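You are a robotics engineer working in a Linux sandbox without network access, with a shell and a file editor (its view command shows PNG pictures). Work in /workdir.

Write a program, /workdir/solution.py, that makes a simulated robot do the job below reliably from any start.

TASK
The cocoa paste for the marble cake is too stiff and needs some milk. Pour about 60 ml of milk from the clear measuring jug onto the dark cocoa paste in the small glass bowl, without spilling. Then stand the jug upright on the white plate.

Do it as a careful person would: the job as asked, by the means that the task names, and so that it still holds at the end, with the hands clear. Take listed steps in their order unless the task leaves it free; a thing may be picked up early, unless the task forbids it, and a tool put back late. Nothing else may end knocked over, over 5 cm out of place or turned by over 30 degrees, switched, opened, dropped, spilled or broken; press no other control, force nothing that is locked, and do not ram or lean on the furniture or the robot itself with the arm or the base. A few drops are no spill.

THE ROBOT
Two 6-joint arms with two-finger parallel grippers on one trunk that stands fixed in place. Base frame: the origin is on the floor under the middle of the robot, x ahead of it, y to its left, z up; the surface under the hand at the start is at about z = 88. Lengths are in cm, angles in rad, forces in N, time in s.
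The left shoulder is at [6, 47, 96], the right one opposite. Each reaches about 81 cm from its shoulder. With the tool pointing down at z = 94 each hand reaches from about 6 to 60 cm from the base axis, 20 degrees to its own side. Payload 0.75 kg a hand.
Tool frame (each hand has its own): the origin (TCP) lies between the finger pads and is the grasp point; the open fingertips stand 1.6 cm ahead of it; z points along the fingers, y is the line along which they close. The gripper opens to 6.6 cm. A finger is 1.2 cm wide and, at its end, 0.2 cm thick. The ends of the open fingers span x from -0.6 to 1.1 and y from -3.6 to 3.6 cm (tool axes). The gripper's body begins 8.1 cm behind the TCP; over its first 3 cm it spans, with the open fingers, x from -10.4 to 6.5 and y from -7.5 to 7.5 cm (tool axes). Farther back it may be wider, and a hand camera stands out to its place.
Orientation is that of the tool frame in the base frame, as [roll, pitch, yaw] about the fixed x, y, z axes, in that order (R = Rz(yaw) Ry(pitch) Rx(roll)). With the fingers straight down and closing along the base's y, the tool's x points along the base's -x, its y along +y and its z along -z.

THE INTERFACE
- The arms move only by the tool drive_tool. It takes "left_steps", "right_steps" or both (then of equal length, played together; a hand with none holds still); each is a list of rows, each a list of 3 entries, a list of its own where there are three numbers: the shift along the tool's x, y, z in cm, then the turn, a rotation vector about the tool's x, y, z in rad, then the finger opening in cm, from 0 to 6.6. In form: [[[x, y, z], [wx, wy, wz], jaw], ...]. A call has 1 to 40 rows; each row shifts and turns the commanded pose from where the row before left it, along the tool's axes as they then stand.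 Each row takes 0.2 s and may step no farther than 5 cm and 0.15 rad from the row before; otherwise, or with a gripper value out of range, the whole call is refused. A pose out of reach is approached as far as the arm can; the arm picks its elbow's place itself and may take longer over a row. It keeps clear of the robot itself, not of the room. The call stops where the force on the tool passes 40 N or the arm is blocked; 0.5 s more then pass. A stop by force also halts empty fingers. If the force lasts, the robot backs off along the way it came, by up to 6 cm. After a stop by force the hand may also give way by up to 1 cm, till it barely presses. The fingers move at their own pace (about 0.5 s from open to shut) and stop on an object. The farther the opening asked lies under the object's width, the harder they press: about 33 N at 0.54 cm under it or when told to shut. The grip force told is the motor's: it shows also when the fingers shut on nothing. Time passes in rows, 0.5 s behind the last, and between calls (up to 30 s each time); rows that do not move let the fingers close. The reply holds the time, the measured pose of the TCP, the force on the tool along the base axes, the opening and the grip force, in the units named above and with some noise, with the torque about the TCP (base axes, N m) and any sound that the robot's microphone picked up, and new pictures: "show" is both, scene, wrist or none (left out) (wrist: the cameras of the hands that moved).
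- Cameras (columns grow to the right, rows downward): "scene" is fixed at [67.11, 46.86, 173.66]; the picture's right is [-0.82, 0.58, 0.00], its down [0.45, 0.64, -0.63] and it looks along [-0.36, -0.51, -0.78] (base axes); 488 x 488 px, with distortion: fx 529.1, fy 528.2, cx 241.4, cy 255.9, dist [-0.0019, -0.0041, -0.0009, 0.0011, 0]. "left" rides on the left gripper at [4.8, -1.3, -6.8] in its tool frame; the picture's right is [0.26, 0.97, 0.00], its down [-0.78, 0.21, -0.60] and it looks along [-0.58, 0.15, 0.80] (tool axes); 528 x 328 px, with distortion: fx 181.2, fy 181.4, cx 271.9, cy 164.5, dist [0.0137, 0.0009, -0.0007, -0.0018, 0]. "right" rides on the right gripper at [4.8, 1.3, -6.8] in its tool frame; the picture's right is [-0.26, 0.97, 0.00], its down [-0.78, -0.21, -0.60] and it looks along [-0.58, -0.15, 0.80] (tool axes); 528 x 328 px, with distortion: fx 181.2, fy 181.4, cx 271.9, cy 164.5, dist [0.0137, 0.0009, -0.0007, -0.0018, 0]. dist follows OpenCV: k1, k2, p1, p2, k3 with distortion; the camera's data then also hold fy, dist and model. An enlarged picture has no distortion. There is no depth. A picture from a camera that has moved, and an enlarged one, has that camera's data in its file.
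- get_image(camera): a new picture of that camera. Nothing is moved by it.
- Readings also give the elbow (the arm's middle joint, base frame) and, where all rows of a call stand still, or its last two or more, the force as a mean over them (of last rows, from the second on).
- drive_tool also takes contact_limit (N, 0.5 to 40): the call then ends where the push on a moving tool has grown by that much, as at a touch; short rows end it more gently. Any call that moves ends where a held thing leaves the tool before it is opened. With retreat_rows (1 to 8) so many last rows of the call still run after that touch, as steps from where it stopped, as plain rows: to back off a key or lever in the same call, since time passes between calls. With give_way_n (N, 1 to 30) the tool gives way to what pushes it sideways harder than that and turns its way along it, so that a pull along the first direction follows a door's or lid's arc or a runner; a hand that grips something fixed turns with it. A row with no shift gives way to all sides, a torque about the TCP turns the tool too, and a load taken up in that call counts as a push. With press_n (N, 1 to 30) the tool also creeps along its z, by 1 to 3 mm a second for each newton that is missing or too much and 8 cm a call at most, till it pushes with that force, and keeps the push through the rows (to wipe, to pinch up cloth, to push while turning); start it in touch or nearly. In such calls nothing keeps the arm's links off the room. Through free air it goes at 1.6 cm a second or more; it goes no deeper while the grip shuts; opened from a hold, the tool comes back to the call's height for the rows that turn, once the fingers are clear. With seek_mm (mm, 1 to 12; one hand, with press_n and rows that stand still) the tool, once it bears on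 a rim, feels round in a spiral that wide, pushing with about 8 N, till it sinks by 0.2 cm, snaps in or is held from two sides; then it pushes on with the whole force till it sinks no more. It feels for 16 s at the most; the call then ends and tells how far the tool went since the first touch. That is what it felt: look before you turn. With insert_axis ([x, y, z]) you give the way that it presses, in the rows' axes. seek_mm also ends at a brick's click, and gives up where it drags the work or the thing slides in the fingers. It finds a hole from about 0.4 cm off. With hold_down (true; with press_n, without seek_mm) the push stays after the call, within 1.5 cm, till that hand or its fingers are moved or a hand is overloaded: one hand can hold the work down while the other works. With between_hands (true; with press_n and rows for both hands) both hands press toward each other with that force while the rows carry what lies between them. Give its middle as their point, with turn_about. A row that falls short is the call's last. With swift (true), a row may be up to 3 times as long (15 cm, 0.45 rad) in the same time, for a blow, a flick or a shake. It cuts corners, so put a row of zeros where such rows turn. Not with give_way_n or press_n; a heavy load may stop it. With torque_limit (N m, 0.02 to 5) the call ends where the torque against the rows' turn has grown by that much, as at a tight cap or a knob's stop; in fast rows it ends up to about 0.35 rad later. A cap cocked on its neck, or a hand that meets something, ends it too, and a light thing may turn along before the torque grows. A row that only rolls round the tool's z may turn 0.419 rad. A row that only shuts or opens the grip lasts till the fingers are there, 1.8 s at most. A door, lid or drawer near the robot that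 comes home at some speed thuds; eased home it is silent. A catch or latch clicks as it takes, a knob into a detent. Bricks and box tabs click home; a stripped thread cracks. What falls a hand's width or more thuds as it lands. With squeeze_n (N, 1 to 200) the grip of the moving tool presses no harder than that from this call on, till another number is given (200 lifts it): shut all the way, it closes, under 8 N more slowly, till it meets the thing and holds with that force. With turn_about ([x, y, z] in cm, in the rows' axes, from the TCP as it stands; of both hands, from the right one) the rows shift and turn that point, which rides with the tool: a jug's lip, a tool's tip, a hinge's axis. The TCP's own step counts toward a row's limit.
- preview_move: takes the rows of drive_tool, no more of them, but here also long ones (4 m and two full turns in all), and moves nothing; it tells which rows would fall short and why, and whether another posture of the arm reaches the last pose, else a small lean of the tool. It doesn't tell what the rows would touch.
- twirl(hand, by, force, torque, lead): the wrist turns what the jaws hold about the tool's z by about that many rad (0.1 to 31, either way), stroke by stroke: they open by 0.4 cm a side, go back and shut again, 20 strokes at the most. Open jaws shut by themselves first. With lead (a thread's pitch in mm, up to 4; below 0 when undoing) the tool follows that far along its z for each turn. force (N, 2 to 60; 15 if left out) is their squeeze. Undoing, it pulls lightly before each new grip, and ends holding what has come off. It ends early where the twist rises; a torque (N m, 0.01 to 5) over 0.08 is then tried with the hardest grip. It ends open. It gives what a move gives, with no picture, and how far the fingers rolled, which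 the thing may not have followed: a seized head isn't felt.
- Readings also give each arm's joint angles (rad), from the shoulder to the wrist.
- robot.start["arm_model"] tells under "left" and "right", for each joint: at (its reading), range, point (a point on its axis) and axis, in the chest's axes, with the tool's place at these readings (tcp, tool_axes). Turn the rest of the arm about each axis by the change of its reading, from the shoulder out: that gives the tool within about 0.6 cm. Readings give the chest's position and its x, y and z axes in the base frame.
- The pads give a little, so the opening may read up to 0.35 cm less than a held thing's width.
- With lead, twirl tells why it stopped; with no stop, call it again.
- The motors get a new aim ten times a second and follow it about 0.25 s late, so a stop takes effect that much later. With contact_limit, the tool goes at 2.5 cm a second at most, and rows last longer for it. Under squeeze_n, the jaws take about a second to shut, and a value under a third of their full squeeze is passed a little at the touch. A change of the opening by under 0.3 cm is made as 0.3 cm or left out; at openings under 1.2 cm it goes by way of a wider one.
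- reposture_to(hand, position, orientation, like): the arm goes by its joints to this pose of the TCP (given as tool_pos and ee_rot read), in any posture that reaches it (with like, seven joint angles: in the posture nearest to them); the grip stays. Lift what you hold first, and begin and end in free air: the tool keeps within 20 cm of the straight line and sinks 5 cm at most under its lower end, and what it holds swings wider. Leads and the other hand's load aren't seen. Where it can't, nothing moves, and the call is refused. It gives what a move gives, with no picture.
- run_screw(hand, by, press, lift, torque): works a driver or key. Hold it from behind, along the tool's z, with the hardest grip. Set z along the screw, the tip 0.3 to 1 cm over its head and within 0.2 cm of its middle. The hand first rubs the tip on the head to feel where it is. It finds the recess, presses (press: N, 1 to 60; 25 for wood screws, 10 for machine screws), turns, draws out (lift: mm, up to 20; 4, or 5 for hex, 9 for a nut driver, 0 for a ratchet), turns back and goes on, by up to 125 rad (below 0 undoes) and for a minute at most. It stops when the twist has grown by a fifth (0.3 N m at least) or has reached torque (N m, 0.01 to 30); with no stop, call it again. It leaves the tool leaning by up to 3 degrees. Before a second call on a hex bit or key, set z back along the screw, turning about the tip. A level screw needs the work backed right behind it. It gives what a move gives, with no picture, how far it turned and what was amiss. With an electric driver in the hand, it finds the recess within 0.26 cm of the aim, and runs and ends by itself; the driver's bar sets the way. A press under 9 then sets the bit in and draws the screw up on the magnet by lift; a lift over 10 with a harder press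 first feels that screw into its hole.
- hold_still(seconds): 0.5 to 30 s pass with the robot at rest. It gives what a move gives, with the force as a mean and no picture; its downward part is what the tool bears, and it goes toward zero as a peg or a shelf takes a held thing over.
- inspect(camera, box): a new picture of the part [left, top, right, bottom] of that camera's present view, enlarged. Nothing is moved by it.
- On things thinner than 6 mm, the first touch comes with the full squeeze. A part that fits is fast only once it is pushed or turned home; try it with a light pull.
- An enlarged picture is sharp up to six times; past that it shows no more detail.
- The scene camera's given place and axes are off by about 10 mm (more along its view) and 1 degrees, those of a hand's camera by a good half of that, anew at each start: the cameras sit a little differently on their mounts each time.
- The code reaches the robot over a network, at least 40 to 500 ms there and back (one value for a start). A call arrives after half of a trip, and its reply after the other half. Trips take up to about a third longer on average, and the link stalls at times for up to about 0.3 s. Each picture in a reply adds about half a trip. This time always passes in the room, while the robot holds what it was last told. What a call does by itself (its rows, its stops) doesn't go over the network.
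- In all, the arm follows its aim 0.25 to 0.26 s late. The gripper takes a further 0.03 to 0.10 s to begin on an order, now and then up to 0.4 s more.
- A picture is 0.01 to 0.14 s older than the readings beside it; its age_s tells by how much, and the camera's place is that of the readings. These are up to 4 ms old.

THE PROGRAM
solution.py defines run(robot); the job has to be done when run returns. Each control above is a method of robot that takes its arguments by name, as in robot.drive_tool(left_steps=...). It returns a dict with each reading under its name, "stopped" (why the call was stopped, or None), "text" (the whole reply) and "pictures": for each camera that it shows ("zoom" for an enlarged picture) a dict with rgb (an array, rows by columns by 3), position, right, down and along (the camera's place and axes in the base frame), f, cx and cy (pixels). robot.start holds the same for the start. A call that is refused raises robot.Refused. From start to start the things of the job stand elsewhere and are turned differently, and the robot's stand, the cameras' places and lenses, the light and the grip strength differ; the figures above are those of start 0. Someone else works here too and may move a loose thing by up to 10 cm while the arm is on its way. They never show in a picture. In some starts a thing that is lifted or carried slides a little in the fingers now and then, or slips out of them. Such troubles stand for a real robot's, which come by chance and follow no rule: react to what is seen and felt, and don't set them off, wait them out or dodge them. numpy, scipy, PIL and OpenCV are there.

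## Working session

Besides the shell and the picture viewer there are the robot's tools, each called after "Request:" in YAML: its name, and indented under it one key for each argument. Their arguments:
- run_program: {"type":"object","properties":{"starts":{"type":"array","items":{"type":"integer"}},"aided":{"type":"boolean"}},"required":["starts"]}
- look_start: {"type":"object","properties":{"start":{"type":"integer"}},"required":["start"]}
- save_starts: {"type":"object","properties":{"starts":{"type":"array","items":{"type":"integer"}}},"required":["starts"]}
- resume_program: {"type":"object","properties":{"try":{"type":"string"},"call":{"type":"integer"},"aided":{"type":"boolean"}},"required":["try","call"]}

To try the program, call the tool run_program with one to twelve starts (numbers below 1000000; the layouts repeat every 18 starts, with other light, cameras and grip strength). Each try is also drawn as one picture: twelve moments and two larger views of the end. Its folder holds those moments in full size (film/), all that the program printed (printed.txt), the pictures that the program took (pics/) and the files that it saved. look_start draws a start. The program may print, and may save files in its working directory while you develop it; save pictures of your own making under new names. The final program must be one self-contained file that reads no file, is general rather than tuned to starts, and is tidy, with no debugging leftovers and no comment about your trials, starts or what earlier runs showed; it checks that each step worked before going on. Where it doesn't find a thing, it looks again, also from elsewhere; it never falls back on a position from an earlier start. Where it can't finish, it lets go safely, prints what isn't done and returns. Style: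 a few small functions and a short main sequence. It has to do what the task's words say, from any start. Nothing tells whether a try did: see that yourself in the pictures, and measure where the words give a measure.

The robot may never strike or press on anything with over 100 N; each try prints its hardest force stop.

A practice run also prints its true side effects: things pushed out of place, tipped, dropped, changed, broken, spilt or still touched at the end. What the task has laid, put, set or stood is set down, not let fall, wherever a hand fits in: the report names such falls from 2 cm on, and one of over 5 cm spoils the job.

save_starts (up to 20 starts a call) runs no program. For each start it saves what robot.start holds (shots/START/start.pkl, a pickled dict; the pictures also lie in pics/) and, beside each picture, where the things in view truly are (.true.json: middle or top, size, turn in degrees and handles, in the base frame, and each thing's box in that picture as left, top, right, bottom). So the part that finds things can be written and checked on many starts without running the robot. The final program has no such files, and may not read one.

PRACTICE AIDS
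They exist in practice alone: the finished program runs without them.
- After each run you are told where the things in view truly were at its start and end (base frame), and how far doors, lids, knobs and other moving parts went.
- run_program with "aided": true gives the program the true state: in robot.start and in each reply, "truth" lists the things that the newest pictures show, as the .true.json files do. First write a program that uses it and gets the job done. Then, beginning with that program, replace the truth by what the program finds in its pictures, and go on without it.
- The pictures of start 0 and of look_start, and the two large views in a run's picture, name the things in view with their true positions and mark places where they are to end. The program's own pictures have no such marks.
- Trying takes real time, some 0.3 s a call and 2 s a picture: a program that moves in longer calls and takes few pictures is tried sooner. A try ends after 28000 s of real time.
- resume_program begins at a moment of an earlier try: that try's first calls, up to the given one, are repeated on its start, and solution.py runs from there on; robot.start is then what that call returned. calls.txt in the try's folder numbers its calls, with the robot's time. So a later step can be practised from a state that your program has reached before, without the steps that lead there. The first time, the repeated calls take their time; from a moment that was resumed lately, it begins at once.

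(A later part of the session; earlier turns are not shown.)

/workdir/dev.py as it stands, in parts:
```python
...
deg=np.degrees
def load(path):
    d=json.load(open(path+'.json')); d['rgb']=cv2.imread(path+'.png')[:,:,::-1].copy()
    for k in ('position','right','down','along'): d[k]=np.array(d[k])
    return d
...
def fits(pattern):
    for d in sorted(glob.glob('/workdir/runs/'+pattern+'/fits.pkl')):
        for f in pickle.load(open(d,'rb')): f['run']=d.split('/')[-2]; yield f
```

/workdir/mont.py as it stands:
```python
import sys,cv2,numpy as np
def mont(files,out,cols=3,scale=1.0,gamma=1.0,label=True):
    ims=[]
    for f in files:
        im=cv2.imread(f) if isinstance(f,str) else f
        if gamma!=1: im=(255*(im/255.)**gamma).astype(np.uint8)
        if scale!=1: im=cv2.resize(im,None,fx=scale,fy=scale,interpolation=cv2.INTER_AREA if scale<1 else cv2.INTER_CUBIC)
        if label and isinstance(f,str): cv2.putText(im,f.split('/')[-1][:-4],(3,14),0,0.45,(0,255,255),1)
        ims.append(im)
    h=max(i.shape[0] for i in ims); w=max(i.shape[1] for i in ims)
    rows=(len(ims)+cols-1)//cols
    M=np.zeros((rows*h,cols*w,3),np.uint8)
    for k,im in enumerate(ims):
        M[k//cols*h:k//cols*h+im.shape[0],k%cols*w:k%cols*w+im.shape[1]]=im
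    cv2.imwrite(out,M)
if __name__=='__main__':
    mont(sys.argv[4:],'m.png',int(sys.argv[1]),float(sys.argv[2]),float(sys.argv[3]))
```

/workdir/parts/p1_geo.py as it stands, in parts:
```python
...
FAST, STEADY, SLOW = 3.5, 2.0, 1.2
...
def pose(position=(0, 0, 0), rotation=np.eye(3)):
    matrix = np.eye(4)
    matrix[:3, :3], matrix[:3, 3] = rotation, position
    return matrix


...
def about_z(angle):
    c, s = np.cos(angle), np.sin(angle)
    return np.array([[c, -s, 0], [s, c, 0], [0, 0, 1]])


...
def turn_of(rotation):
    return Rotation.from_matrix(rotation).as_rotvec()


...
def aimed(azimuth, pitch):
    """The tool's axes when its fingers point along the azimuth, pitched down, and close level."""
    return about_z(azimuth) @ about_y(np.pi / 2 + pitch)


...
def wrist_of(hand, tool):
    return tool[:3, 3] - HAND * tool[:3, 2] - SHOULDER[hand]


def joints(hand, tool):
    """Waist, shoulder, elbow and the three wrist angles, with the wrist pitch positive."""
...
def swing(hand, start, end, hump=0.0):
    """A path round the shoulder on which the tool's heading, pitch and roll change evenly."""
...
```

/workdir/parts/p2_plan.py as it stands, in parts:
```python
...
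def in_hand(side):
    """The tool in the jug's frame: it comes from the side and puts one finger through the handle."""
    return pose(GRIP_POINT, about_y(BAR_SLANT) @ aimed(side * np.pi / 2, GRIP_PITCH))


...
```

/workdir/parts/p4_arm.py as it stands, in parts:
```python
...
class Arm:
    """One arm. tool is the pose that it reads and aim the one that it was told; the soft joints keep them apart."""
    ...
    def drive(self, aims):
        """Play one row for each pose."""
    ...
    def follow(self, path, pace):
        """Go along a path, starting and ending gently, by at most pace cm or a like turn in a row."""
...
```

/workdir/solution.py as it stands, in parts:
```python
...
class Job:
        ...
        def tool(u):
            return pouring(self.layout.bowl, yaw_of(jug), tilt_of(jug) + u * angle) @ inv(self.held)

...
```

Request:
run_program:
  starts: [2,3,21,38]
  aided: true

```text
start 2: the program crashed; ended at 107 s after 53 calls; force stops 0; side effects: none; picture: runs/024_start2/film.png
truly, at the start (base frame, cm): measuring jug middle [36.5, -5.5, 95.2], turned -176.0 degrees; small glass bowl middle [51.4, -30.8, 92.5], turned -74.0 degrees; side plate middle [64.0, 1.0, 89.0], turned -90.0 degrees; kitchen scale tare button middle [41.6, 59.2, 89.9], slid to -0.0 (shut 0.0, open 0.2); kitchen scale middle [50.0, 65.0, 88.9], turned -88.0 degrees; whisk middle [53.5, 21.0, 90.7], turned -87.0 degrees
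truly, at the end (base frame, cm): small glass bowl middle [51.4, -30.8, 92.5], turned -74.0 degrees; side plate middle [64.0, 1.0, 89.0], turned -90.0 degrees; kitchen scale tare button middle [41.6, 59.2, 89.9], slid to -0.0 (shut 0.0, open 0.2); oven glove middle [35.6, -91.9, 89.4], turned -86.0 degrees; kitchen scale middle [50.0, 65.0, 88.9], turned -88.0 degrees
truly, parts that move: kitchen scale tare button slides from 0 (shut) to 2 (open) mm: -0 at the start, -0 to -0 on the way, -0 at the end; baking cupboard drawer slides from 0 (shut) to 475 (open) mm: 0 at the start, 0 to 0 on the way, 0 at the end; stand mixer beater turns from 0 (shut) to 180 (open) degrees: 0 at the start, 0 to 0 on the way, 0 at the end; top tool cabinet drawer slides from 0 (shut) to 475 (open) mm: 0 at the start, 0 to 0 on the way, 0 at the end; stand mixer head turns from 0 (shut) to 50 (open) degrees: -0 at the start, -0 to -0 on the way, -0 at the end; egg box lid turns from 0 (shut) to 150 (open) degrees: -0 at the start, -0 to -0 on the way, -0 at the end; second tool cabinet drawer slides from 0 (shut) to 475 (open) mm: 0 at the start, 0 to 0 on the way, 0 at the end
Traceback (most recent call last):
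  File "solution.py", line 1250, in run
    _run(Spy(robot))
    ~~~~^^^^^^^^^^^^
  File "solution.py", line 1305, in _run
    job.layout.jug = standing(seen[:3, 3], yaw_of(seen), 89.8)
                              ~~~~^^^^^^^
TypeError: 'NoneType' object is not subscriptable

start 3: the program crashed; ended at 132 s after 67 calls; force stops 0; side effects: none; picture: runs/024_start3/film.png
truly, at the start (base frame, cm): measuring jug middle [36.0, -6.7, 95.2], turned -3.0 degrees; small glass bowl middle [49.5, -28.8, 92.5], turned -111.0 degrees; side plate middle [64.0, 1.0, 89.0], turned -90.0 degrees; kitchen scale tare button middle [41.6, 59.2, 89.9], slid to -0.0 (shut 0.0, open 0.2); kitchen scale middle [50.0, 65.0, 88.9], turned -88.0 degrees; whisk middle [53.5, 21.0, 90.7], turned -87.0 degrees
truly, at the end (base frame, cm): measuring jug middle [50.9, 64.5, 97.0], turned 176.0 degrees; small glass bowl middle [49.5, -28.8, 92.5], turned -111.0 degrees; side plate middle [64.0, 1.0, 89.0], turned -90.0 degrees; kitchen scale tare button middle [41.6, 59.2, 89.9], slid to -0.0 (shut 0.0, open 0.2); kitchen scale middle [50.0, 65.0, 88.9], turned -88.0 degrees; top tool cabinet drawer middle [48.8, 51.5, 76.2], slid to 0.0 (shut 0.0, open 47.5); mixer bowl middle [77.0, 63.7, 99.6], turned -90.0 degrees; stand mixer beater middle [77.0, 65.5, 101.1], turned to 0.0 degrees (shut 0.0, open 180.0); whisk middle [53.5, 21.0, 90.7], turned -87.0 degrees; second tool cabinet drawer middle [48.8, 51.5, 62.2], slid to 0.0 (shut 0.0, open 47.5); cream ramekin middle [80.5, 41.5, 90.3], turned -90.0 degrees; large glass bowl middle [68.0, 25.0, 93.2], turned -90.0 degrees
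truly, parts that move: kitchen scale tare button slides from 0 (shut) to 2 (open) mm: -0 at the start, -0 to -0 on the way, -0 at the end; baking cupboard drawer slides from 0 (shut) to 475 (open) mm: 0 at the start, 0 to 0 on the way, 0 at the end; egg box lid turns from 0 (shut) to 150 (open) degrees: -0 at the start, -0 to -0 on the way, -0 at the end; stand mixer beater turns from 0 (shut) to 180 (open) degrees: 0 at the start, 0 to 0 on the way, 0 at the end; stand mixer head turns from 0 (shut) to 50 (open) degrees: -0 at the start, -0 to -0 on the way, -0 at the end; top tool cabinet drawer slides from 0 (shut) to 475 (open) mm: 0 at the start, 0 to 0 on the way, 0 at the end; second tool cabinet drawer slides from 0 (shut) to 475 (open) mm: 0 at the start, 0 to 0 on the way, 0 at the end
Traceback (most recent call last):
  File "solution.py", line 1250, in run
    _run(Spy(robot))
    ~~~~^^^^^^^^^^^^
  File "solution.py", line 1306, in _run
    job.take_jug()
    ~~~~~~~~~~~~^^
  File "solution.py", line 987, in take_jug
    self.pick_up(Routes(self.layout, self.poured).first_grip())
    ~~~~~~~~~~~~^^^^^^^^^^^^^^^^^^^^^^^^^^^^^^^^^^^^^^^^^^^^^^^
  File "solution.py", line 1174, in outer
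    return inner(self, *a, **k)
  File "solution.py", line 924, in pick_up
    jug = self.aim_at_handle(jug, Doubt(0.6, 0.5, 1.2, 15), 0.42)
  File "solution.py", line 889, in aim_at_handle
    raise Trouble("the jug is not before the hand")
<run_path>.Trouble: the jug is not before the hand

start 21: the program crashed; ended at 118 s after 60 calls; force stops 0; side effects: none; picture: runs/024_start21/film.png
truly, at the start (base frame, cm): measuring jug middle [36.0, -6.7, 95.2], turned -3.0 degrees; small glass bowl middle [49.5, -28.8, 92.5], turned -111.0 degrees; side plate middle [64.0, 1.0, 89.0], turned -90.0 degrees; kitchen scale tare button middle [41.6, 59.2, 89.9], slid to -0.0 (shut 0.0, open 0.2); kitchen scale middle [50.0, 65.0, 88.9], turned -88.0 degrees; whisk middle [53.5, 21.0, 90.7], turned -87.0 degrees
truly, at the end (base frame, cm): small glass bowl middle [49.5, -28.8, 92.5], turned -111.0 degrees; side plate middle [64.0, 1.0, 89.0], turned -90.0 degrees; oven glove middle [35.6, -91.9, 89.4], turned -86.0 degrees; kitchen scale tare button middle [41.6, 59.2, 89.9], slid to -0.0 (shut 0.0, open 0.2); kitchen scale middle [50.0, 65.0, 88.9], turned -88.0 degrees
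truly, parts that move: kitchen scale tare button slides from 0 (shut) to 2 (open) mm: -0 at the start, -0 to -0 on the way, -0 at the end; baking cupboard drawer slides from 0 (shut) to 475 (open) mm: 0 at the start, 0 to 0 on the way, 0 at the end; stand mixer beater turns from 0 (shut) to 180 (open) degrees: 0 at the start, 0 to 0 on the way, 0 at the end; stand mixer head turns from 0 (shut) to 50 (open) degrees: -0 at the start, -0 to -0 on the way, -0 at the end; egg box lid turns from 0 (shut) to 150 (open) degrees: -0 at the start, -0 to -0 on the way, -0 at the end; top tool cabinet drawer slides from 0 (shut) to 475 (open) mm: 0 at the start, 0 to 0 on the way, 0 at the end; second tool cabinet drawer slides from 0 (shut) to 475 (open) mm: 0 at the start, 0 to 0 on the way, 0 at the end
Traceback (most recent call last):
  File "solution.py", line 1250, in run
    _run(Spy(robot))
    ~~~~^^^^^^^^^^^^
  File "solution.py", line 1305, in _run
    job.layout.jug = standing(seen[:3, 3], yaw_of(seen), 89.8)
                              ~~~~^^^^^^^
TypeError: 'NoneType' object is not subscriptable

start 38: the program crashed; ended at 441 s after 203 calls; force stops 0; side effects: jug tipped; spilled 55 ml or g; jug was dropped, not set down; something was spilt; picture: runs/024_start38/film.png
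truly, at the start (base frame, cm): measuring jug middle [36.5, -5.5, 95.2], turned -176.0 degrees; small glass bowl middle [51.4, -30.8, 92.5], turned -74.0 degrees; side plate middle [64.0, 1.0, 89.0], turned -90.0 degrees; kitchen scale tare button middle [41.6, 59.2, 89.9], slid to -0.0 (shut 0.0, open 0.2); kitchen scale middle [50.0, 65.0, 88.9], turned -88.0 degrees; whisk middle [53.5, 21.0, 90.7], turned -87.0 degrees
truly, at the end (base frame, cm): measuring jug middle [47.3, -6.9, 93.1], turned -4.0 degrees; small glass bowl middle [51.4, -30.8, 92.5], turned -74.0 degrees; side plate middle [64.0, 1.0, 89.0], turned -90.0 degrees; kitchen scale tare button middle [41.6, 59.2, 89.9], slid to -0.0 (shut 0.0, open 0.2); kitchen scale middle [50.0, 65.0, 88.9], turned -88.0 degrees
truly, parts that move: kitchen scale tare button slides from 0 (shut) to 2 (open) mm: -0 at the start, -0 to -0 on the way, -0 at the end; baking cupboard drawer slides from 0 (shut) to 475 (open) mm: 0 at the start, 0 to 0 on the way, 0 at the end; stand mixer beater turns from 0 (shut) to 180 (open) degrees: 0 at the start, 0 to 0 on the way, 0 at the end; top tool cabinet drawer slides from 0 (shut) to 475 (open) mm: 0 at the start, 0 to 0 on the way, 0 at the end; stand mixer head turns from 0 (shut) to 50 (open) degrees: -0 at the start, -0 to -0 on the way, -0 at the end; egg box lid turns from 0 (shut) to 150 (open) degrees: -0 at the start, -0 to -0 on the way, -0 at the end; second tool cabinet drawer slides from 0 (shut) to 475 (open) mm: 0 at the start, 0 to 0 on the way, 0 at the end
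Poured 57 ml.
Traceback (most recent call last):
  File "solution.py", line 1250, in run
    _run(Spy(robot))
    ~~~~^^^^^^^^^^^^
  File "solution.py", line 1308, in _run
    weigh(job, "after")
    ~~~~~^^^^^^^^^^^^^^
  File "solution.py", line 1276, in weigh
    job.take_jug()
    ~~~~~~~~~~~~^^
  File "solution.py", line 992, in take_jug
    self.look_round()
    ~~~~~~~~~~~~~~~^^
  File "solution.py", line 1174, in outer
    return inner(self, *a, **k)
  File "solution.py", line 859, in look_round
    jug = self.find(JUG, layout.jug[:3, 3], [layout.bowl])
  File "solution.py", line 837, in find
    raise Trouble(f"the {thing.name} is not to be seen")
<run_path>.Trouble: the jug is not to be seen
```

```bash
cd /workdir; cut -c1-200 runs/024_start38/dev.txt | sed -n '/trickle/,$p' | tail -42; grep -n "jaw" runs/024_start38/dev.txt | cut -c1-150; ls runs/024_start38/*.png runs/024_start38/g*
```

```text
 290.4 trickle
 295.2   o048 watch [ 46.34 -17.08 103.53] yaw 106.3 tilt 67.1 ml 108.5 g 0.83 w 0.72 moved 0.0 0deg TRUE [48.6, -22.9, 108.0] yaw 105.0 tilt 68 z [97.1, 119.0]
 300.1   o049 watch [ 46.12 -16.8  103.4 ] yaw 103.7 tilt 68.6 ml 108.9 g 0.82 w 0.72 moved 0.0 0deg TRUE [48.4, -22.7, 107.7] yaw 102.0 tilt 69 z [96.8, 118.7]
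 305.1   o050 watch [ 45.92 -16.53 103.37] yaw 100.6 tilt 70.2 ml 104.4 g 0.80 w 0.70 moved 0.1 0deg TRUE [48.2, -22.6, 107.5] yaw 99.0 tilt 71 z [96.7, 118.4]
 310.1   o051 watch [ 45.77 -16.25 103.43] yaw 98.0 tilt 71.9 ml 93.6 g 0.81 w 0.69 moved 0.0 0deg TRUE [48.0, -22.4, 107.4] yaw 97.0 tilt 72 z [96.6, 118.2]
 315.0   o052 watch [ 45.61 -16.01 103.53] yaw 94.9 tilt 73.3 ml 78.8 g 0.80 w 0.72 moved 0.1 0deg TRUE [47.8, -22.2, 107.3] yaw 94.0 tilt 74 z [96.6, 118.1]
 319.5   o053 watch [ 45.56 -15.74 103.82] yaw 92.6 tilt 74.9 ml 66.3 g 0.80 w 0.73 moved 0.1 0deg TRUE [47.8, -22.1, 107.4] yaw 92.0 tilt 75 z [96.7, 118.0]
 323.9   o054 watch [ 45.47 -15.57 103.99] yaw 89.6 tilt 75.9 ml 54.4 g 0.79 w 0.73 moved 0.1 0deg TRUE [47.7, -21.9, 107.4] yaw 89.0 tilt 76 z [96.8, 118.0]
 328.1   o055 watch [ 45.53 -15.53 104.22] yaw 89.6 tilt 76.2 ml 50.0 g 0.80 w 0.76 moved 0.1 0deg TRUE [47.7, -21.9, 107.5] yaw 89.0 tilt 76 z [97.0, 118.1]
 333.0   o056 watch [ 45.73 -16.89 103.37] yaw 97.1 tilt 69.2 ml 51.6 g 0.80 w 0.74 moved 0.1 1deg TRUE [47.9, -22.8, 107.4] yaw 96.0 tilt 70 z [96.4, 118.5]
 341.2 carry [38.11 -2.99 88.  ] yaw -180.0 tilt 0.0 6.0
 341.2   o057 bowl [ 51.62 -30.88  88.25] 0.71 TRUE [51.4, -30.8, 92.5] yaw -74.0 tilt 0 z [88.0, 97.0]
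 358.2 put_down [38.11 -2.99 88.  ]
 358.2   o058 watch [ 48.32 -14.38 107.38] yaw 140.0 tilt 22.7 ml 57.7 g 0.83 w 0.68 moved 0.3 3deg TRUE [49.5, -11.9, 114.3] yaw 141.0 tilt 24 z [104.2, 124.3]
 369.8     settle 2 calls, off 9.38 [7.3  5.7  1.48] lead [-22.96  -2.62 -16.52] 42.6deg F [-4.7, -15.9, 0.7] gap 0.96
 369.8   o059 watch [45.73  0.3  95.16] yaw 142.6 tilt 15.6 ml 59.4 g 0.80 w 0.74 moved 0.7 2deg TRUE [44.5, 2.8, 102.2] yaw 143.0 tilt 16 z [92.3, 112.1]
 375.1     settle 1 calls, off 6.91 [-2.13  6.4   1.49] lead [-20.83  -9.02 -18.01] 42.7deg F [1.9, 4.3, 4.6] gap 0.96
 378.0     settle 1 calls, off 5.24 [-5.23  0.42 -0.07] lead [-15.6   -9.44 -17.94] 42.4deg F [3.6, 17.2, -2.4] gap 0.96
 378.0 withdraw
 380.1     jaw right 3.6 gap 3.55 [25.41  2.81 98.51] TRUE [33.7, -2.0, 95.2] yaw 138.0 tilt 0 z [88.0, 102.5]
 386.8 SHIFT measuring jug [33.7 -2.  95.2] [ 42.   -3.  106.8] after drive_tool
 390.5 SHIFT measuring jug [ 42.   -3.  106.8] [47.4 -6.9 93.1] after drive_tool
 400.1 look_round
 400.1   o060 bowl [ 51.44 -30.79  87.78] 0.93 TRUE [51.4, -30.8, 92.5] yaw -74.0 tilt 0 z [88.0, 97.0]
 400.1   o061 plate [64.14  1.03 88.08] 0.81 TRUE [64.0, 1.0, 89.0] yaw -90.0 tilt 0 z [88.0, 90.0]
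 400.1   o062 fit_st [33.85 -1.59 89.24] yaw 100.2 tilt 0.9 ml 52.4 g 0.21 w 0.02 moved 0.1 0deg TRUE [47.3, -6.9, 93.1] yaw -4.0 tilt 86 z [85.1, 101.1]
 400.1   o063 fit_st [45.52 -3.69 87.86] yaw 131.7 tilt 0.6 ml 48.3 g 0.23 w 0.10 moved 0.1 0deg TRUE [47.3, -6.9, 93.1] yaw -4.0 tilt 86 z [85.1, 101.1]
 400.1   o064 fit_st [44.64  0.04 88.55] yaw -17.5 tilt 0.7 ml 56.5 g 0.24 w 0.09 moved 0.1 1deg TRUE [47.3, -6.9, 93.1] yaw -4.0 tilt 86 z [85.1, 101.1]
 415.0   o065 fit_st [32.99 -1.57 88.62] yaw -45.4 tilt 1.8 ml 51.6 g 0.28 w 0.00 moved 0.1 1deg TRUE [47.3, -6.9, 93.1] yaw -4.0 tilt 86 z [85.1, 101.1]
 415.0   o066 fit_st [33.21 -2.67 87.95] yaw 18.4 tilt 0.8 ml 51.6 g 0.26 w 0.00 moved 0.2 1deg TRUE [47.3, -6.9, 93.1] yaw -4.0 tilt 86 z [85.1, 101.1]
 415.0   o067 fit_st [46.64 -4.45 90.13] yaw 95.8 tilt 1.2 ml 57.5 g 0.30 w 0.13 moved 0.2 1deg TRUE [47.3, -6.9, 93.1] yaw -4.0 tilt 86 z [85.1, 101.1]
 430.9   o068 fit_st [33.87 -1.72 88.  ] yaw 136.0 tilt 0.0 ml 51.6 g 0.00 w 0.00 moved 0.0 0deg TRUE [47.3, -6.9, 93.1] yaw -4.0 tilt 86 z [85.1, 101.1]
 430.9   o069 fit_st [38.5  2.5 88. ] yaw 134.0 tilt 0.0 ml 51.6 g 0.00 w 0.00 moved 0.0 0deg TRUE [47.3, -6.9, 93.1] yaw -4.0 tilt 86 z [85.1, 101.1]
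 430.9   o070 fit_st [33.5  2.5 88. ] yaw 114.0 tilt 0.0 ml 51.6 g 0.00 w 0.00 moved 0.0 0deg TRUE [47.3, -6.9, 93.1] yaw -4.0 tilt 86 z [85.1, 101.1]
 441.1 end; calls 203 real 1530 s
2:   1.9     jaw left 3.6 gap 3.60 [ 30.02  46.97 117.5 ] TRUE [36.5, -5.5, 95.2] yaw -176.0 tilt 0 z [88.0, 102.5]
3:   9.2     jaw right 3.6 gap 3.60 [ 29.17 -20.11 117.68] TRUE [36.5, -5.5, 95.2] yaw -176.0 tilt 0 z [88.0, 102.5]
15:  53.9     jaw left 0.0 gap 0.86 [29.01 -6.4  97.35] TRUE [36.8, -5.7, 95.3] yaw -174.0 tilt 0 z [88.0, 102.5]
26:  87.7     jaw left 3.6 gap 3.62 [ 46.53  57.26 100.44] TRUE [51.2, 63.5, 97.0] yaw -130.0 tilt 0 z [89.8, 104.3]
36: 134.0     jaw left 0.0 gap 0.82 [46.55 57.42 99.07] TRUE [51.4, 63.6, 97.1] yaw -130.0 tilt 0 z [89.8, 104.3]
50: 169.4     jaw left 3.6 gap 3.62 [28.74 -3.11 98.92] TRUE [36.5, -3.0, 95.2] yaw 179.0 tilt 0 z [88.0, 102.5]
65: 219.6     jaw right 0.0 gap 0.91 [28.29 -2.32 96.59] TRUE [36.9, -2.8, 95.3] yaw 178.0 tilt 0 z [88.0, 102.5]
103: 380.1     jaw right 3.6 gap 3.55 [25.41  2.81 98.51] TRUE [33.7, -2.0, 95.2] yaw 138.0 tilt 0 z [88.0, 102.5]
runs/024_start38/film.png
runs/024_start38/g01.jpg
runs/024_start38/g02.jpg
runs/024_start38/g03.jpg
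runs/024_start38/g04.jpg
runs/024_start38/g05.jpg
runs/024_start38/w_before_left.png
runs/024_start38/w_before_left2.png
runs/024_start38/w_before_scene.png
runs/024_start38/w_before_scene2.png
```

View /workdir/runs/024_start38/film.png

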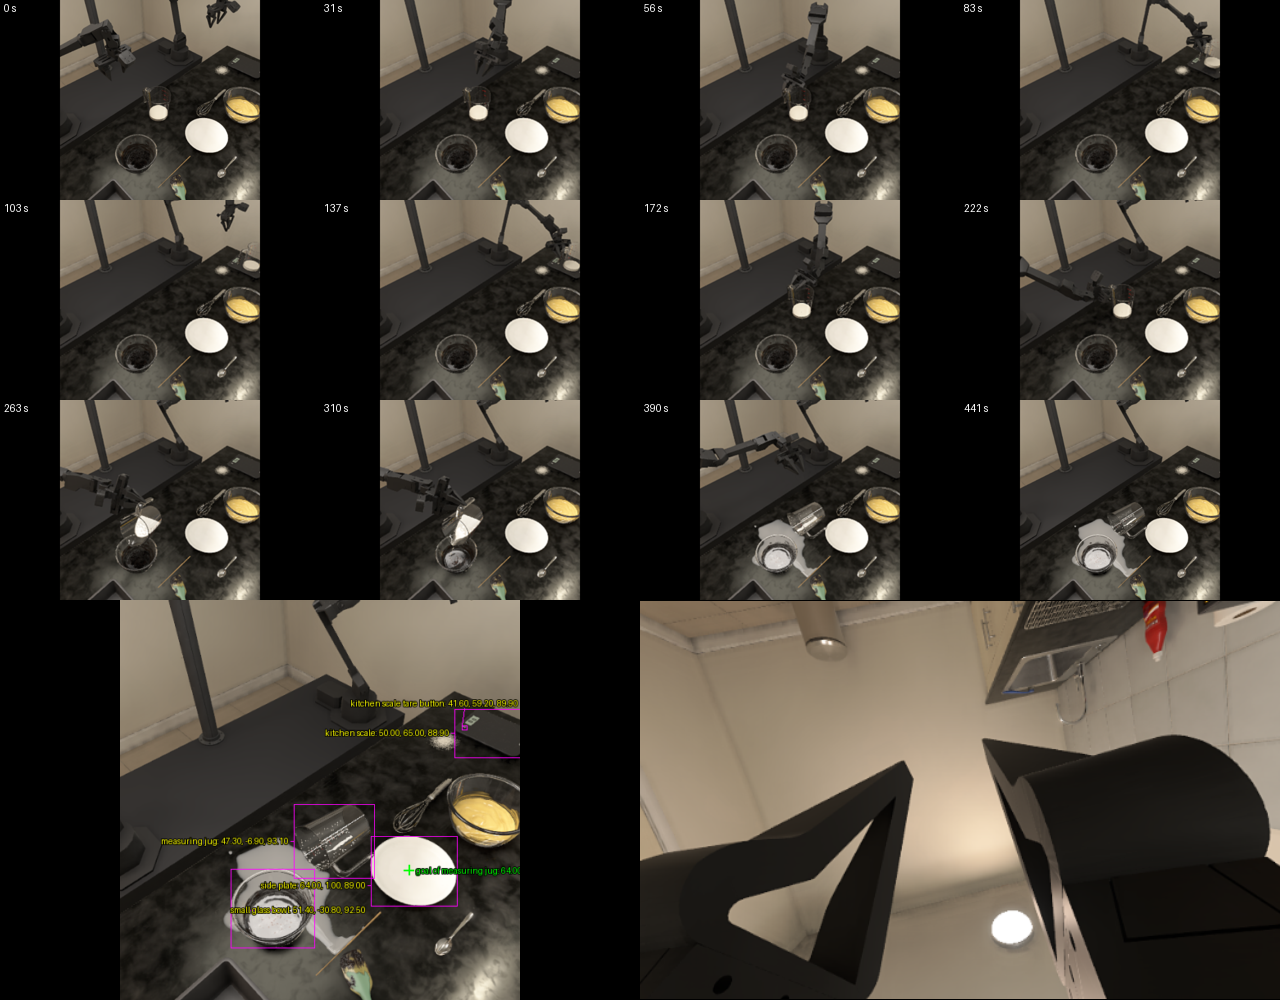

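```bash
cd /workdir; ls runs/024_start38 | grep -v '^o\|^g'; grep -n "" runs/024_start38/calls.txt | sed -n '150,186p' | cut -c1-260; cut -c1-220 runs/024_start38/dev.txt | sed -n '66,88p'
```

```text
calls.txt
dev.txt
film
film.png
fits.pkl
pics
printed.txt
solution.py
w_before_left.png
w_before_left2.png
w_before_scene.png
w_before_scene2.png
150:150 310.1 s drive_tool
151:151 310.2 s inspect
152:152 313.2 s drive_tool
153:153 315.0 s drive_tool
154:154 315.2 s inspect
155:155 317.6 s drive_tool
156:156 319.5 s drive_tool
157:157 319.6 s inspect
158:158 322.0 s drive_tool
159:159 323.9 s drive_tool
160:160 324.0 s inspect
161:161 326.2 s drive_tool
162:162 328.1 s drive_tool
163:163 328.2 s inspect
164:164 331.2 s drive_tool
165:165 333.0 s drive_tool
166:166 333.2 s inspect
167:167 341.2 s drive_tool
168:168 342.1 s inspect
169:169 347.6 s drive_tool
170:170 353.5 s drive_tool
171:171 356.1 s drive_tool
172:172 358.2 s drive_tool
173:173 358.4 s inspect
174:174 368.3 s drive_tool
175:175 369.8 s drive_tool
176:176 369.9 s inspect
177:177 375.1 s drive_tool
178:178 378.0 s drive_tool
179:179 378.2 s inspect
180:180 380.1 s drive_tool
181:181 386.8 s drive_tool
182:182 390.5 s drive_tool
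183:183 392.4 s drive_tool
184:184 399.2 s drive_tool
185:185 400.1 s drive_tool
186:186 400.4 s inspect
 219.6   o037 align_ [38.78 -2.85 87.75] yaw 178.7 tilt 0.1 ml 102.0 g 0.77 w 0.72 moved 1.1 2deg TRUE [36.9, -2.8, 95.3] yaw 177.0 tilt 0 z [88.0, 102.5]
 219.6 pour
 219.6 carry [ 51.49 -30.6  106.44] yaw 110.0 tilt 0.0
 219.6   o038 bowl [ 51.54 -30.86  88.11] 0.86 TRUE [51.4, -30.8, 92.5] yaw -74.0 tilt 0 z [88.0, 97.0]
 233.2   o039 bowl [ 51.61 -30.89  88.23] 0.62 TRUE [51.4, -30.8, 92.5] yaw -74.0 tilt 0 z [88.0, 97.0]
 233.2   o040 watch [ 49.92 -30.72 103.71] yaw 114.8 tilt 17.8 ml 109.8 g 0.84 w 0.50 moved 1.0 17deg TRUE [51.1, -28.9, 110.1] yaw 115.0 tilt 18 z [100.6, 119.6]
 241.3     settle 1 calls, off 0.28 [ 0.05 -0.13  0.25] lead [-0.38 -0.27  1.19] 1.9deg F [13.0, 9.6, 0.9] gap 0.96
 247.5   o041 watch [ 48.19 -23.12 104.74] yaw 106.1 tilt 40.0 ml 110.7 g 0.83 w 0.58 moved 0.5 3deg TRUE [49.2, -25.9, 110.5] yaw 106.0 tilt 41 z [99.1, 122.0]
 247.5   o042 bowl [ 51.55 -30.86  88.16] 0.70 TRUE [51.4, -30.8, 92.5] yaw -74.0 tilt 0 z [88.0, 97.0]
 255.9     settle 2 calls, off 0.23 [ 0.04 -0.02  0.23] lead [-0.51 -0.31  1.1 ] 1.4deg F [12.6, 12.0, 0.7] gap 0.96
 257.8   o043 watch [ 46.65 -18.09 103.96] yaw 108.7 tilt 60.2 ml 108.6 g 0.81 w 0.70 moved 0.8 1deg TRUE [48.4, -23.3, 108.8] yaw 108.0 tilt 61 z [97.7, 119.9]
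 257.8   o044 bowl [ 51.65 -30.91  88.28] 0.76 TRUE [51.4, -30.8, 92.5] yaw -74.0 tilt 0 z [88.0, 97.0]
 270.8     settle 7 calls, off 0.40 [-0.1   0.04  0.39] lead [ 0.72  0.09 -1.12] 3.6deg F [-10.1, -7.2, -1.9] gap 0.96
 272.7   o045 watch [ 46.67 -17.92 103.69] yaw 109.9 tilt 63.0 ml 108.6 g 0.83 w 0.73 moved 0.4 0deg TRUE [48.7, -23.4, 108.5] yaw 109.0 tilt 64 z [97.5, 119.5]
 283.3     settle 7 calls, off 0.35 [0.04 0.09 0.34] lead [ 1.2  -0.49 -3.31] 10.3deg F [-5.1, -2.8, -1.4] gap 0.96
 285.1   o046 watch [ 46.6  -17.61 103.64] yaw 108.8 tilt 65.0 ml 107.7 g 0.81 w 0.73 moved 0.1 0deg TRUE [48.9, -23.2, 108.3] yaw 107.0 tilt 66 z [97.3, 119.3]
 288.5     settle 2 calls, off 0.66 [-0.1   0.14  0.64] lead [ 1.34 -0.73 -4.68] 12.4deg F [1.4, -0.7, 0.8] gap 0.96
 290.4   o047 watch [ 46.54 -17.44 103.55] yaw 107.8 tilt 65.4 ml 110.1 g 0.82 w 0.72 moved 0.1 0deg TRUE [48.8, -23.1, 108.3] yaw 106.0 tilt 66 z [97.3, 119.2]
 290.4 trickle
 295.2   o048 watch [ 46.34 -17.08 103.53] yaw 106.3 tilt 67.1 ml 108.5 g 0.83 w 0.72 moved 0.0 0deg TRUE [48.6, -22.9, 108.0] yaw 105.0 tilt 68 z [97.1, 119.0]
 300.1   o049 watch [ 46.12 -16.8  103.4 ] yaw 103.7 tilt 68.6 ml 108.9 g 0.82 w 0.72 moved 0.0 0deg TRUE [48.4, -22.7, 107.7] yaw 102.0 tilt 69 z [96.8, 118.7]
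 305.1   o050 watch [ 45.92 -16.53 103.37] yaw 100.6 tilt 70.2 ml 104.4 g 0.80 w 0.70 moved 0.1 0deg TRUE [48.2, -22.6, 107.5] yaw 99.0 tilt 71 z [96.7, 118.4]
 310.1   o051 watch [ 45.77 -16.25 103.43] yaw 98.0 tilt 71.9 ml 93.6 g 0.81 w 0.69 moved 0.0 0deg TRUE [48.0, -22.4, 107.4] yaw 97.0 tilt 72 z [96.6, 118.2]
```

```bash
cd /workdir; cat > t28.py <<'E'
from dev import *
for f in fits('024_start38'):
    if f['n']>=36 and f.get('tool') is not None and f['n']<60:
        t=f['tool']; h=inv(f['seen'][0])@t; d=inv(in_hand(1 if h[1,2]>0 else -1))@h
        print(f['n'],f['who'][-1],t[:3,3],'q',joints('right',t),'reach %.1f'%norm(wrist_of('right',t)),'tool in jug',h[:3,3],deg(turn_of(d[:3,:3])).round(),f['gap'])
p=pickle.load(open('shots/38/start.pkl','rb'))
for j in p['arm_model']['right']['joints'] if 'joints' in p['arm_model']['right'] else [p['arm_model']['right']]: print(j)
E
python3 t28.py; python3 mont.py 3 0.9 0.7 runs/024_start38/g0[345].jpg runs/024_start38/o040.jpg runs/024_start38/o047.jpg runs/024_start38/o058.jpg
```

```text
36 aim_at_handle [28.06 -6.61 98.38] q [ 0.8   0.06  2.18  1.68  0.68 -2.14] reach 33.1 tool in jug [ 9.65  4.11 11.02] [-0. -0.  0.] 3.6
37 align_scene [28.29 -2.32 96.59] q [ 0.88  0.19  2.08  1.79  0.61 -2.21] reach 35.7 tool in jug [10.51 -0.3   8.81] [-1.  0. -1.] 0.91
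40 watch [ 48.58 -21.27 114.2 ] q [ 0.66 -0.11  1.79 -0.67  0.47  0.74] reach 42.3 tool in jug [10.11  0.17  9.95] [  7. -15.  -1.] 0.96
41 watch [ 48.23 -21.95 118.49] q [ 0.67 -0.18  1.87 -1.23  0.35  1.93] reach 40.6 tool in jug [9.64 0.44 9.86] [  6. -17.   0.] 0.96
43 watch [ 47.98 -22.31 117.66] q [ 0.62 -0.2   1.97 -1.78  0.22  2.83] reach 38.2 tool in jug [ 9.7   0.17 10.64] [  5. -17.   0.] 0.96
45 watch [ 48.45 -22.82 117.45] q [ 0.58 -0.2   1.98 -1.98  0.17  3.08] reach 38.0 tool in jug [ 9.9   0.   10.89] [  5. -17.   1.] 0.96
46 watch [ 48.81 -22.89 117.26] q [ 0.57 -0.19  1.97 -1.94  0.15  3.07] reach 38.2 tool in jug [ 9.93 -0.09 10.94] [  5. -17.   1.] 0.96
47 watch [ 48.76 -22.87 117.18] q [ 0.58 -0.19  1.97 -1.9   0.16  3.04] reach 38.2 tool in jug [ 9.96 -0.12 11.  ] [  5. -17.   1.] 0.96
48 watch [ 48.72 -22.85 116.97] q [ 0.58 -0.19  1.98 -1.91  0.17  3.08] reach 38.1 tool in jug [ 9.95 -0.11 10.97] [  5. -17.   1.] 0.96
49 watch [ 48.65 -22.9  116.65] q [ 0.58 -0.19  1.98 -1.87  0.18  3.07] reach 38.0 tool in jug [ 9.94 -0.08 10.96] [  5. -17.   1.] 0.96
50 watch [ 48.6  -22.93 116.43] q [ 0.59 -0.19  1.99 -1.83  0.18  3.06] reach 37.9 tool in jug [ 9.96 -0.02 10.93] [  5. -17.   1.] 0.96
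51 watch [ 48.59 -23.   116.26] q [ 0.59 -0.19  1.99 -1.82  0.18  3.08] reach 37.8 tool in jug [ 9.94 -0.01 10.92] [  5. -17.   1.] 0.96
52 watch [ 48.53 -22.99 116.14] q [ 0.59 -0.19  1.99 -1.77  0.19  3.06] reach 37.8 tool in jug [ 9.93  0.03 10.85] [  5. -17.   1.] 0.96
53 watch [ 48.55 -23.02 116.17] q [ 0.59 -0.19  1.99 -1.76  0.19  3.08] reach 37.9 tool in jug [ 9.89  0.05 10.8 ] [  5. -17.   1.] 0.96
54 watch [ 48.53 -23.03 116.14] q [ 0.59 -0.19  1.99 -1.72  0.2   3.06] reach 37.9 tool in jug [ 9.86  0.06 10.75] [  5. -17.   0.] 0.96
55 watch [ 48.57 -23.04 116.29] q [ 0.59 -0.19  1.98 -1.73  0.19  3.07] reach 38.0 tool in jug [ 9.82  0.08 10.71] [  4. -17.   1.] 0.94
56 watch [ 48.51 -22.95 116.26] q [ 0.59 -0.19  1.97 -1.6   0.19  2.82] reach 38.2 tool in jug [ 9.72  0.08 10.78] [  5. -17.   1.] 0.94
58 watch [ 44.27  -6.07 118.24] q [ 0.81  0.12  1.32  0.04  0.71 -0.01] reach 51.3 tool in jug [ 9.65  0.14 10.5 ] [  5. -14.  -0.] 0.96
59 watch [ 37.65   8.45 103.98] q [ 1.17  0.43  1.51 -1.65  0.4   1.48] reach 48.0 tool in jug [ 9.35  0.43 11.05] [  5. -16.  -1.] 0.96
{'at': [0.85923, 0.07784, 0.0, 1.0746, 0.00035, 1.9991, 0.8587], 'range': [[-3.05433, 3.05433], [-1.81514, 1.22173], [0.0, 0.0], [0.03491, 3.10669], [-3.05433, 3.05433], [-1.8326, 2.19911], [-3.05433, 3.05433]], 'point': [[6.0, -47.0, -4.8], [6.0, -47.0, 0.0], [6.0, -47.0, 0.0], [11.4, -40.74, 29.45], [23.34, -26.89, 37.57], [29.3, -19.97, 41.63], [29.23, -20.05, 31.16]], 'axis': [[0.0, 0.0, 1.0], [-0.7573, 0.653, 0.0], [0.0, 0.0, 0.0], [-0.7573, 0.653, 0.0], [0.5967, 0.692, 0.4062], [-0.7574, 0.6529, 0.0003], [-0.0067, -0.0074, -1.0]], 'slides': [False, False, False, False, False, False, False], 'tcp': [29.18, -20.12, 21.66], 'tool_axes': [[-1.0, 0.0001, 0.0059], [0.0001, 1.0, -0.0074], [-0.0059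, -0.0074, -1.0]]}
```

View /workdir/m.png

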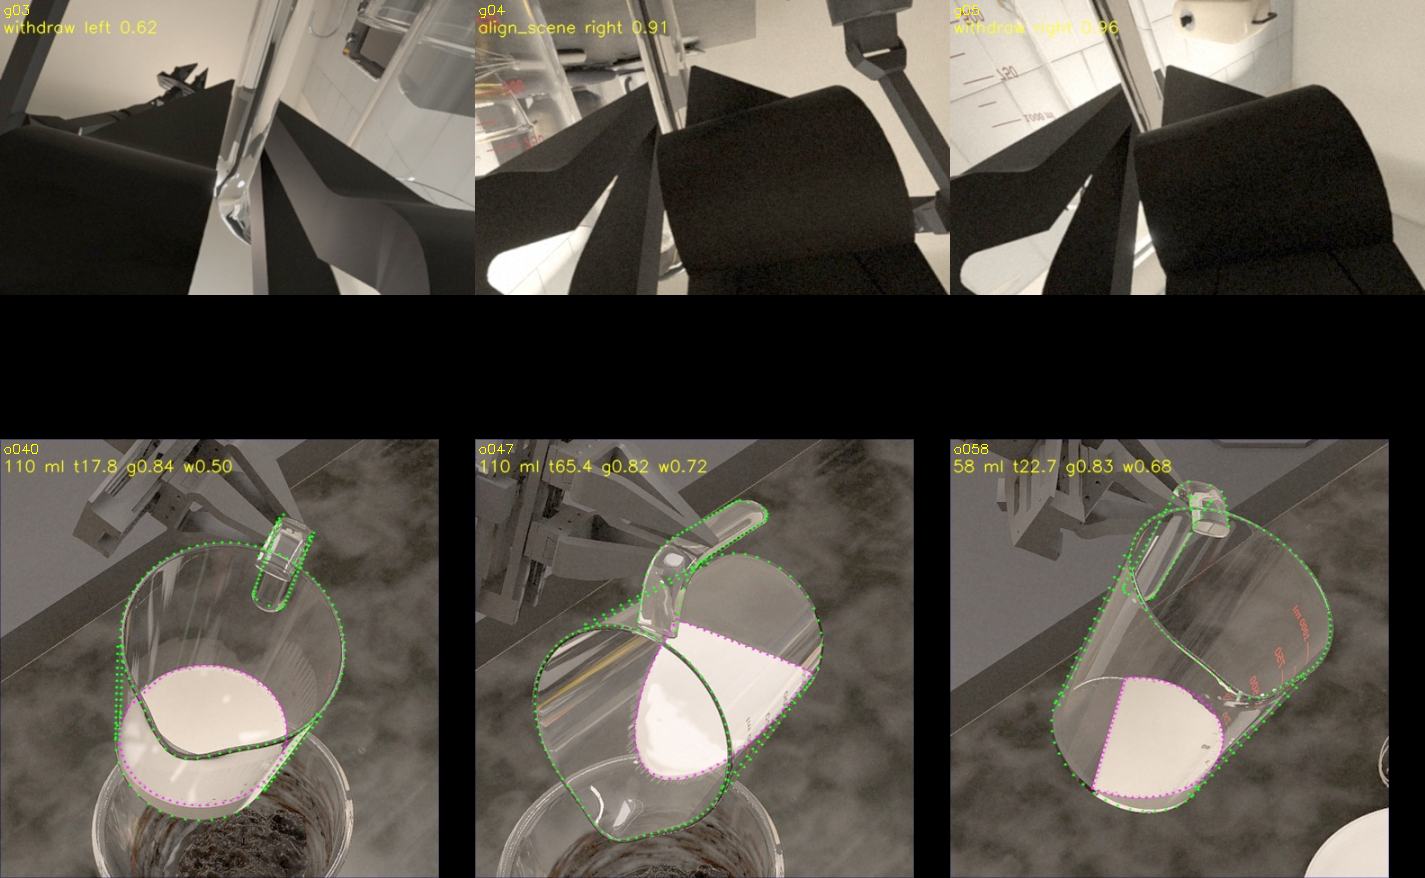

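```bash
cd /workdir
cat parts/p1_geo.py parts/p2_plan.py parts/p4_arm.py > solution.py; cat >> solution.py <<'E'


class Spy:
    def __init__(self, robot): self.robot, self.start = robot, robot.start
    def drive_tool(self, **k):
        self.last = self.robot.drive_tool(**k); return self.last


def run(robot):
    np.set_printoptions(precision=2, suppress=True)
    spy = Spy(robot); arm = Arm(spy, "right")
    def show(name):
        r = spy.last
        print("==", name, "stopped", r["stopped"], "lead", (arm.aim - arm.tool)[:3, 3], "%.1f deg" % np.degrees(norm(turn_of(arm.aim[:3, :3].T @ arm.tool[:3, :3]))), r["right_joint angles"])
        print("   ", [l for l in r["text"].splitlines() if not l.startswith(("left_", "right_", "chest", "time"))], [k for k in r if not k.startswith(("left_", "right_"))])
    arm.follow(swing("right", arm.aim, pose([40, -47, 125], aimed(0, rad(50)))), FAST); show("out")
    roll = lambda a, n: [arm.aim @ pose(rotation=about_z(a * k / n)) for k in range(1, n + 1)]
    arm.drive(roll(2.95, 25)); show("roll 2.95")
    for _ in range(4):
        arm.drive(roll(0.05, 3)); show("roll +0.05")
    arm.drive(roll(0.3, 6)); show("roll +0.3")
    arm.drive(roll(-3.45, 30)); show("roll back")
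    arm.aim = arm.tool
    start = arm.aim
    try:
        arm.drive([pose([2.0 * k, 0, 0]) @ start for k in range(1, 20)]); show("reach")
    except Trouble: show("reach trouble")
    arm.drive([pose([-2.0 * k, 0, 0]) @ arm.aim for k in range(1, 12)]); show("reach back")
E
cat > t29.py <<'E'
from dev import *
import collections
out=collections.defaultdict(list)
for f in fits('0[12][6793]_*'):
    if f['who'][-1]=='watch' and f['seen'][2]>.6:
        t=f['tool']; h=inv(f['seen'][0])@t; d=inv(in_hand(1 if h[1,2]>0 else -1))@h
        out[f['run']].append(np.r_[deg(turn_of(d[:3,:3])),h[2,3]-9.2])
for r,v in out.items():
    v=np.array(v); i=abs(v[:,1]).argmax()
    if abs(v[i,1])>6 or abs(v[:,3]).max()>2.5: print(r,len(v),'worst turn',v[i].round(1),'range',v[:,1].min().round(),v[:,1].max().round(),'dz',v[:,3].min().round(1),v[:,3].max().round(1))
print(len(out))
E
python3 t29.py
```

```text
016_start132 15 worst turn [ 0.1 -9.7  4.4  1. ] range -10.0 -1.0 dz 0.2 1.7
016_start133 18 worst turn [ -0.7 -18.9  -0.7   1.8] range -19.0 1.0 dz 0.9 2.2
019_start211 23 worst turn [  1.8 -13.6   2.2   0.8] range -14.0 3.0 dz -0.4 1.1
019_start212 19 worst turn [-0.5 -9.8 -0.6  1.2] range -10.0 -1.0 dz 0.2 1.4
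019_start214 11 worst turn [ 3.8  7.9 -6.  -1.5] range -6.0 8.0 dz -1.5 2.1
019_start217 19 worst turn [ 4.9 -7.8 -1.   1.2] range -8.0 2.0 dz 0.4 1.4
41
```

Request:
run_program:
  starts: [2]
  aided: true

```text
start 2: the program ran to its end; ended at 29 s after 10 calls; force stops 0; side effects: none; picture: runs/025_start2/film.png
truly, at the start (base frame, cm): measuring jug middle [36.5, -5.5, 95.2], turned -176.0 degrees; small glass bowl middle [51.4, -30.8, 92.5], turned -74.0 degrees; side plate middle [64.0, 1.0, 89.0], turned -90.0 degrees; kitchen scale tare button middle [41.6, 59.2, 89.9], slid to -0.0 (shut 0.0, open 0.2); kitchen scale middle [50.0, 65.0, 88.9], turned -88.0 degrees; whisk middle [53.5, 21.0, 90.7], turned -87.0 degrees
truly, at the end (base frame, cm): measuring jug middle [36.5, -5.5, 95.2], turned -176.0 degrees; small glass bowl middle [51.4, -30.8, 92.5], turned -74.0 degrees; side plate middle [64.0, 1.0, 89.0], turned -90.0 degrees; kitchen scale tare button middle [41.6, 59.2, 89.9], slid to -0.0 (shut 0.0, open 0.2); kitchen scale middle [50.0, 65.0, 88.9], turned -88.0 degrees; whisk middle [53.5, 21.0, 90.7], turned -87.0 degrees; loaf tin middle [65.5, -49.5, 91.5], turned 2.0 degrees
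truly, parts that move: kitchen scale tare button slides from 0 (shut) to 2 (open) mm: -0 at the start, -0 to -0 on the way, -0 at the end; oven door turns from 0 (shut) to 88 (open) degrees: -0 at the start, -0 to -0 on the way, -0 at the end
, 'text', 'time', "right joints allow a turn about the tool's z of", 'chest position', 'chest axes', 'truth', 'pictures']
== roll +0.05 stopped None lead [-0.29  0.4   0.48] 1.0 deg [-0.026, -0.36, 0.0, 1.452, 0.026, 1.365, 3.032]
    ["right joints allow a turn about the tool's z of: [0.0, -5.934]"] ['stopped', 'text', 'time', "right joints allow a turn about the tool's z of", 'chest position', 'chest axes', 'truth', 'pictures']
== roll +0.05 stopped None lead [-0.28  0.48  0.47] 1.3 deg [-0.038, -0.36, 0.0, 1.452, 0.042, 1.365, 3.056]
    ["right joints allow a turn about the tool's z of: [0.0, -6.109]"] ['stopped', 'text', 'time', "right joints allow a turn about the tool's z of", 'chest position', 'chest axes', 'truth', 'pictures']
== roll +0.05 stopped None lead [-0.28  0.69  0.46] 2.9 deg [-0.051, -0.36, 0.0, 1.452, 0.054, 1.365, 3.056]
    ["right joints allow a turn about the tool's z of: [0.0, -6.109]"] ['stopped', 'text', 'time', "right joints allow a turn about the tool's z of", 'chest position', 'chest axes', 'truth', 'pictures']
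== roll +0.3 stopped None lead [-0.22  1.54  0.55] 16.3 deg [-0.112, -0.361, 0.0, 1.457, 0.117, 1.363, 3.058]
    ["right joints allow a turn about the tool's z of: [0.0, -6.109]"] ['stopped', 'text', 'time', "right joints allow a turn about the tool's z of", 'chest position', 'chest axes', 'truth', 'pictures']
== roll back stopped None lead [-0.15  1.51  0.55] 15.5 deg [-0.11, -0.363, 0.0, 1.457, 0.113, 1.367, -0.377]
    ["right joints allow a turn about the tool's z of: [3.316, -2.618]"] ['stopped', 'text', 'time', "right joints allow a turn about the tool's z of", 'chest position', 'chest axes', 'truth', 'pictures']
== reach stopped None lead [18.2   0.   -0.63] 1.0 deg [-0.056, 0.506, 0.0, 0.291, 0.077, 1.649, -0.319]
    ['right hand out of reach, approached as far as the arm can: row 11 (row 11: the arm is stretched; short by 2.0 cm and 0.0 rad)', "right joints allow a turn about the tool's z of: [3.316, -2.618]"] ['stopped', 'text', 'time', 'right hand out of reach, approached as far as the arm can', "right joints allow a turn about the tool's z of", 'chest position', 'chest axes', 'truth', 'pictures']
== reach back stopped None lead [17.65  0.12 -0.02] 0.8 deg [-0.124, -0.419, 0.0, 1.506, 0.122, 1.367, -0.4]
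    ["right joints allow a turn about the tool's z of: [3.316, -2.618]"] ['stopped', 'text', 'time', "right joints allow a turn about the tool's z of", 'chest position', 'chest axes', 'truth', 'pictures']
```

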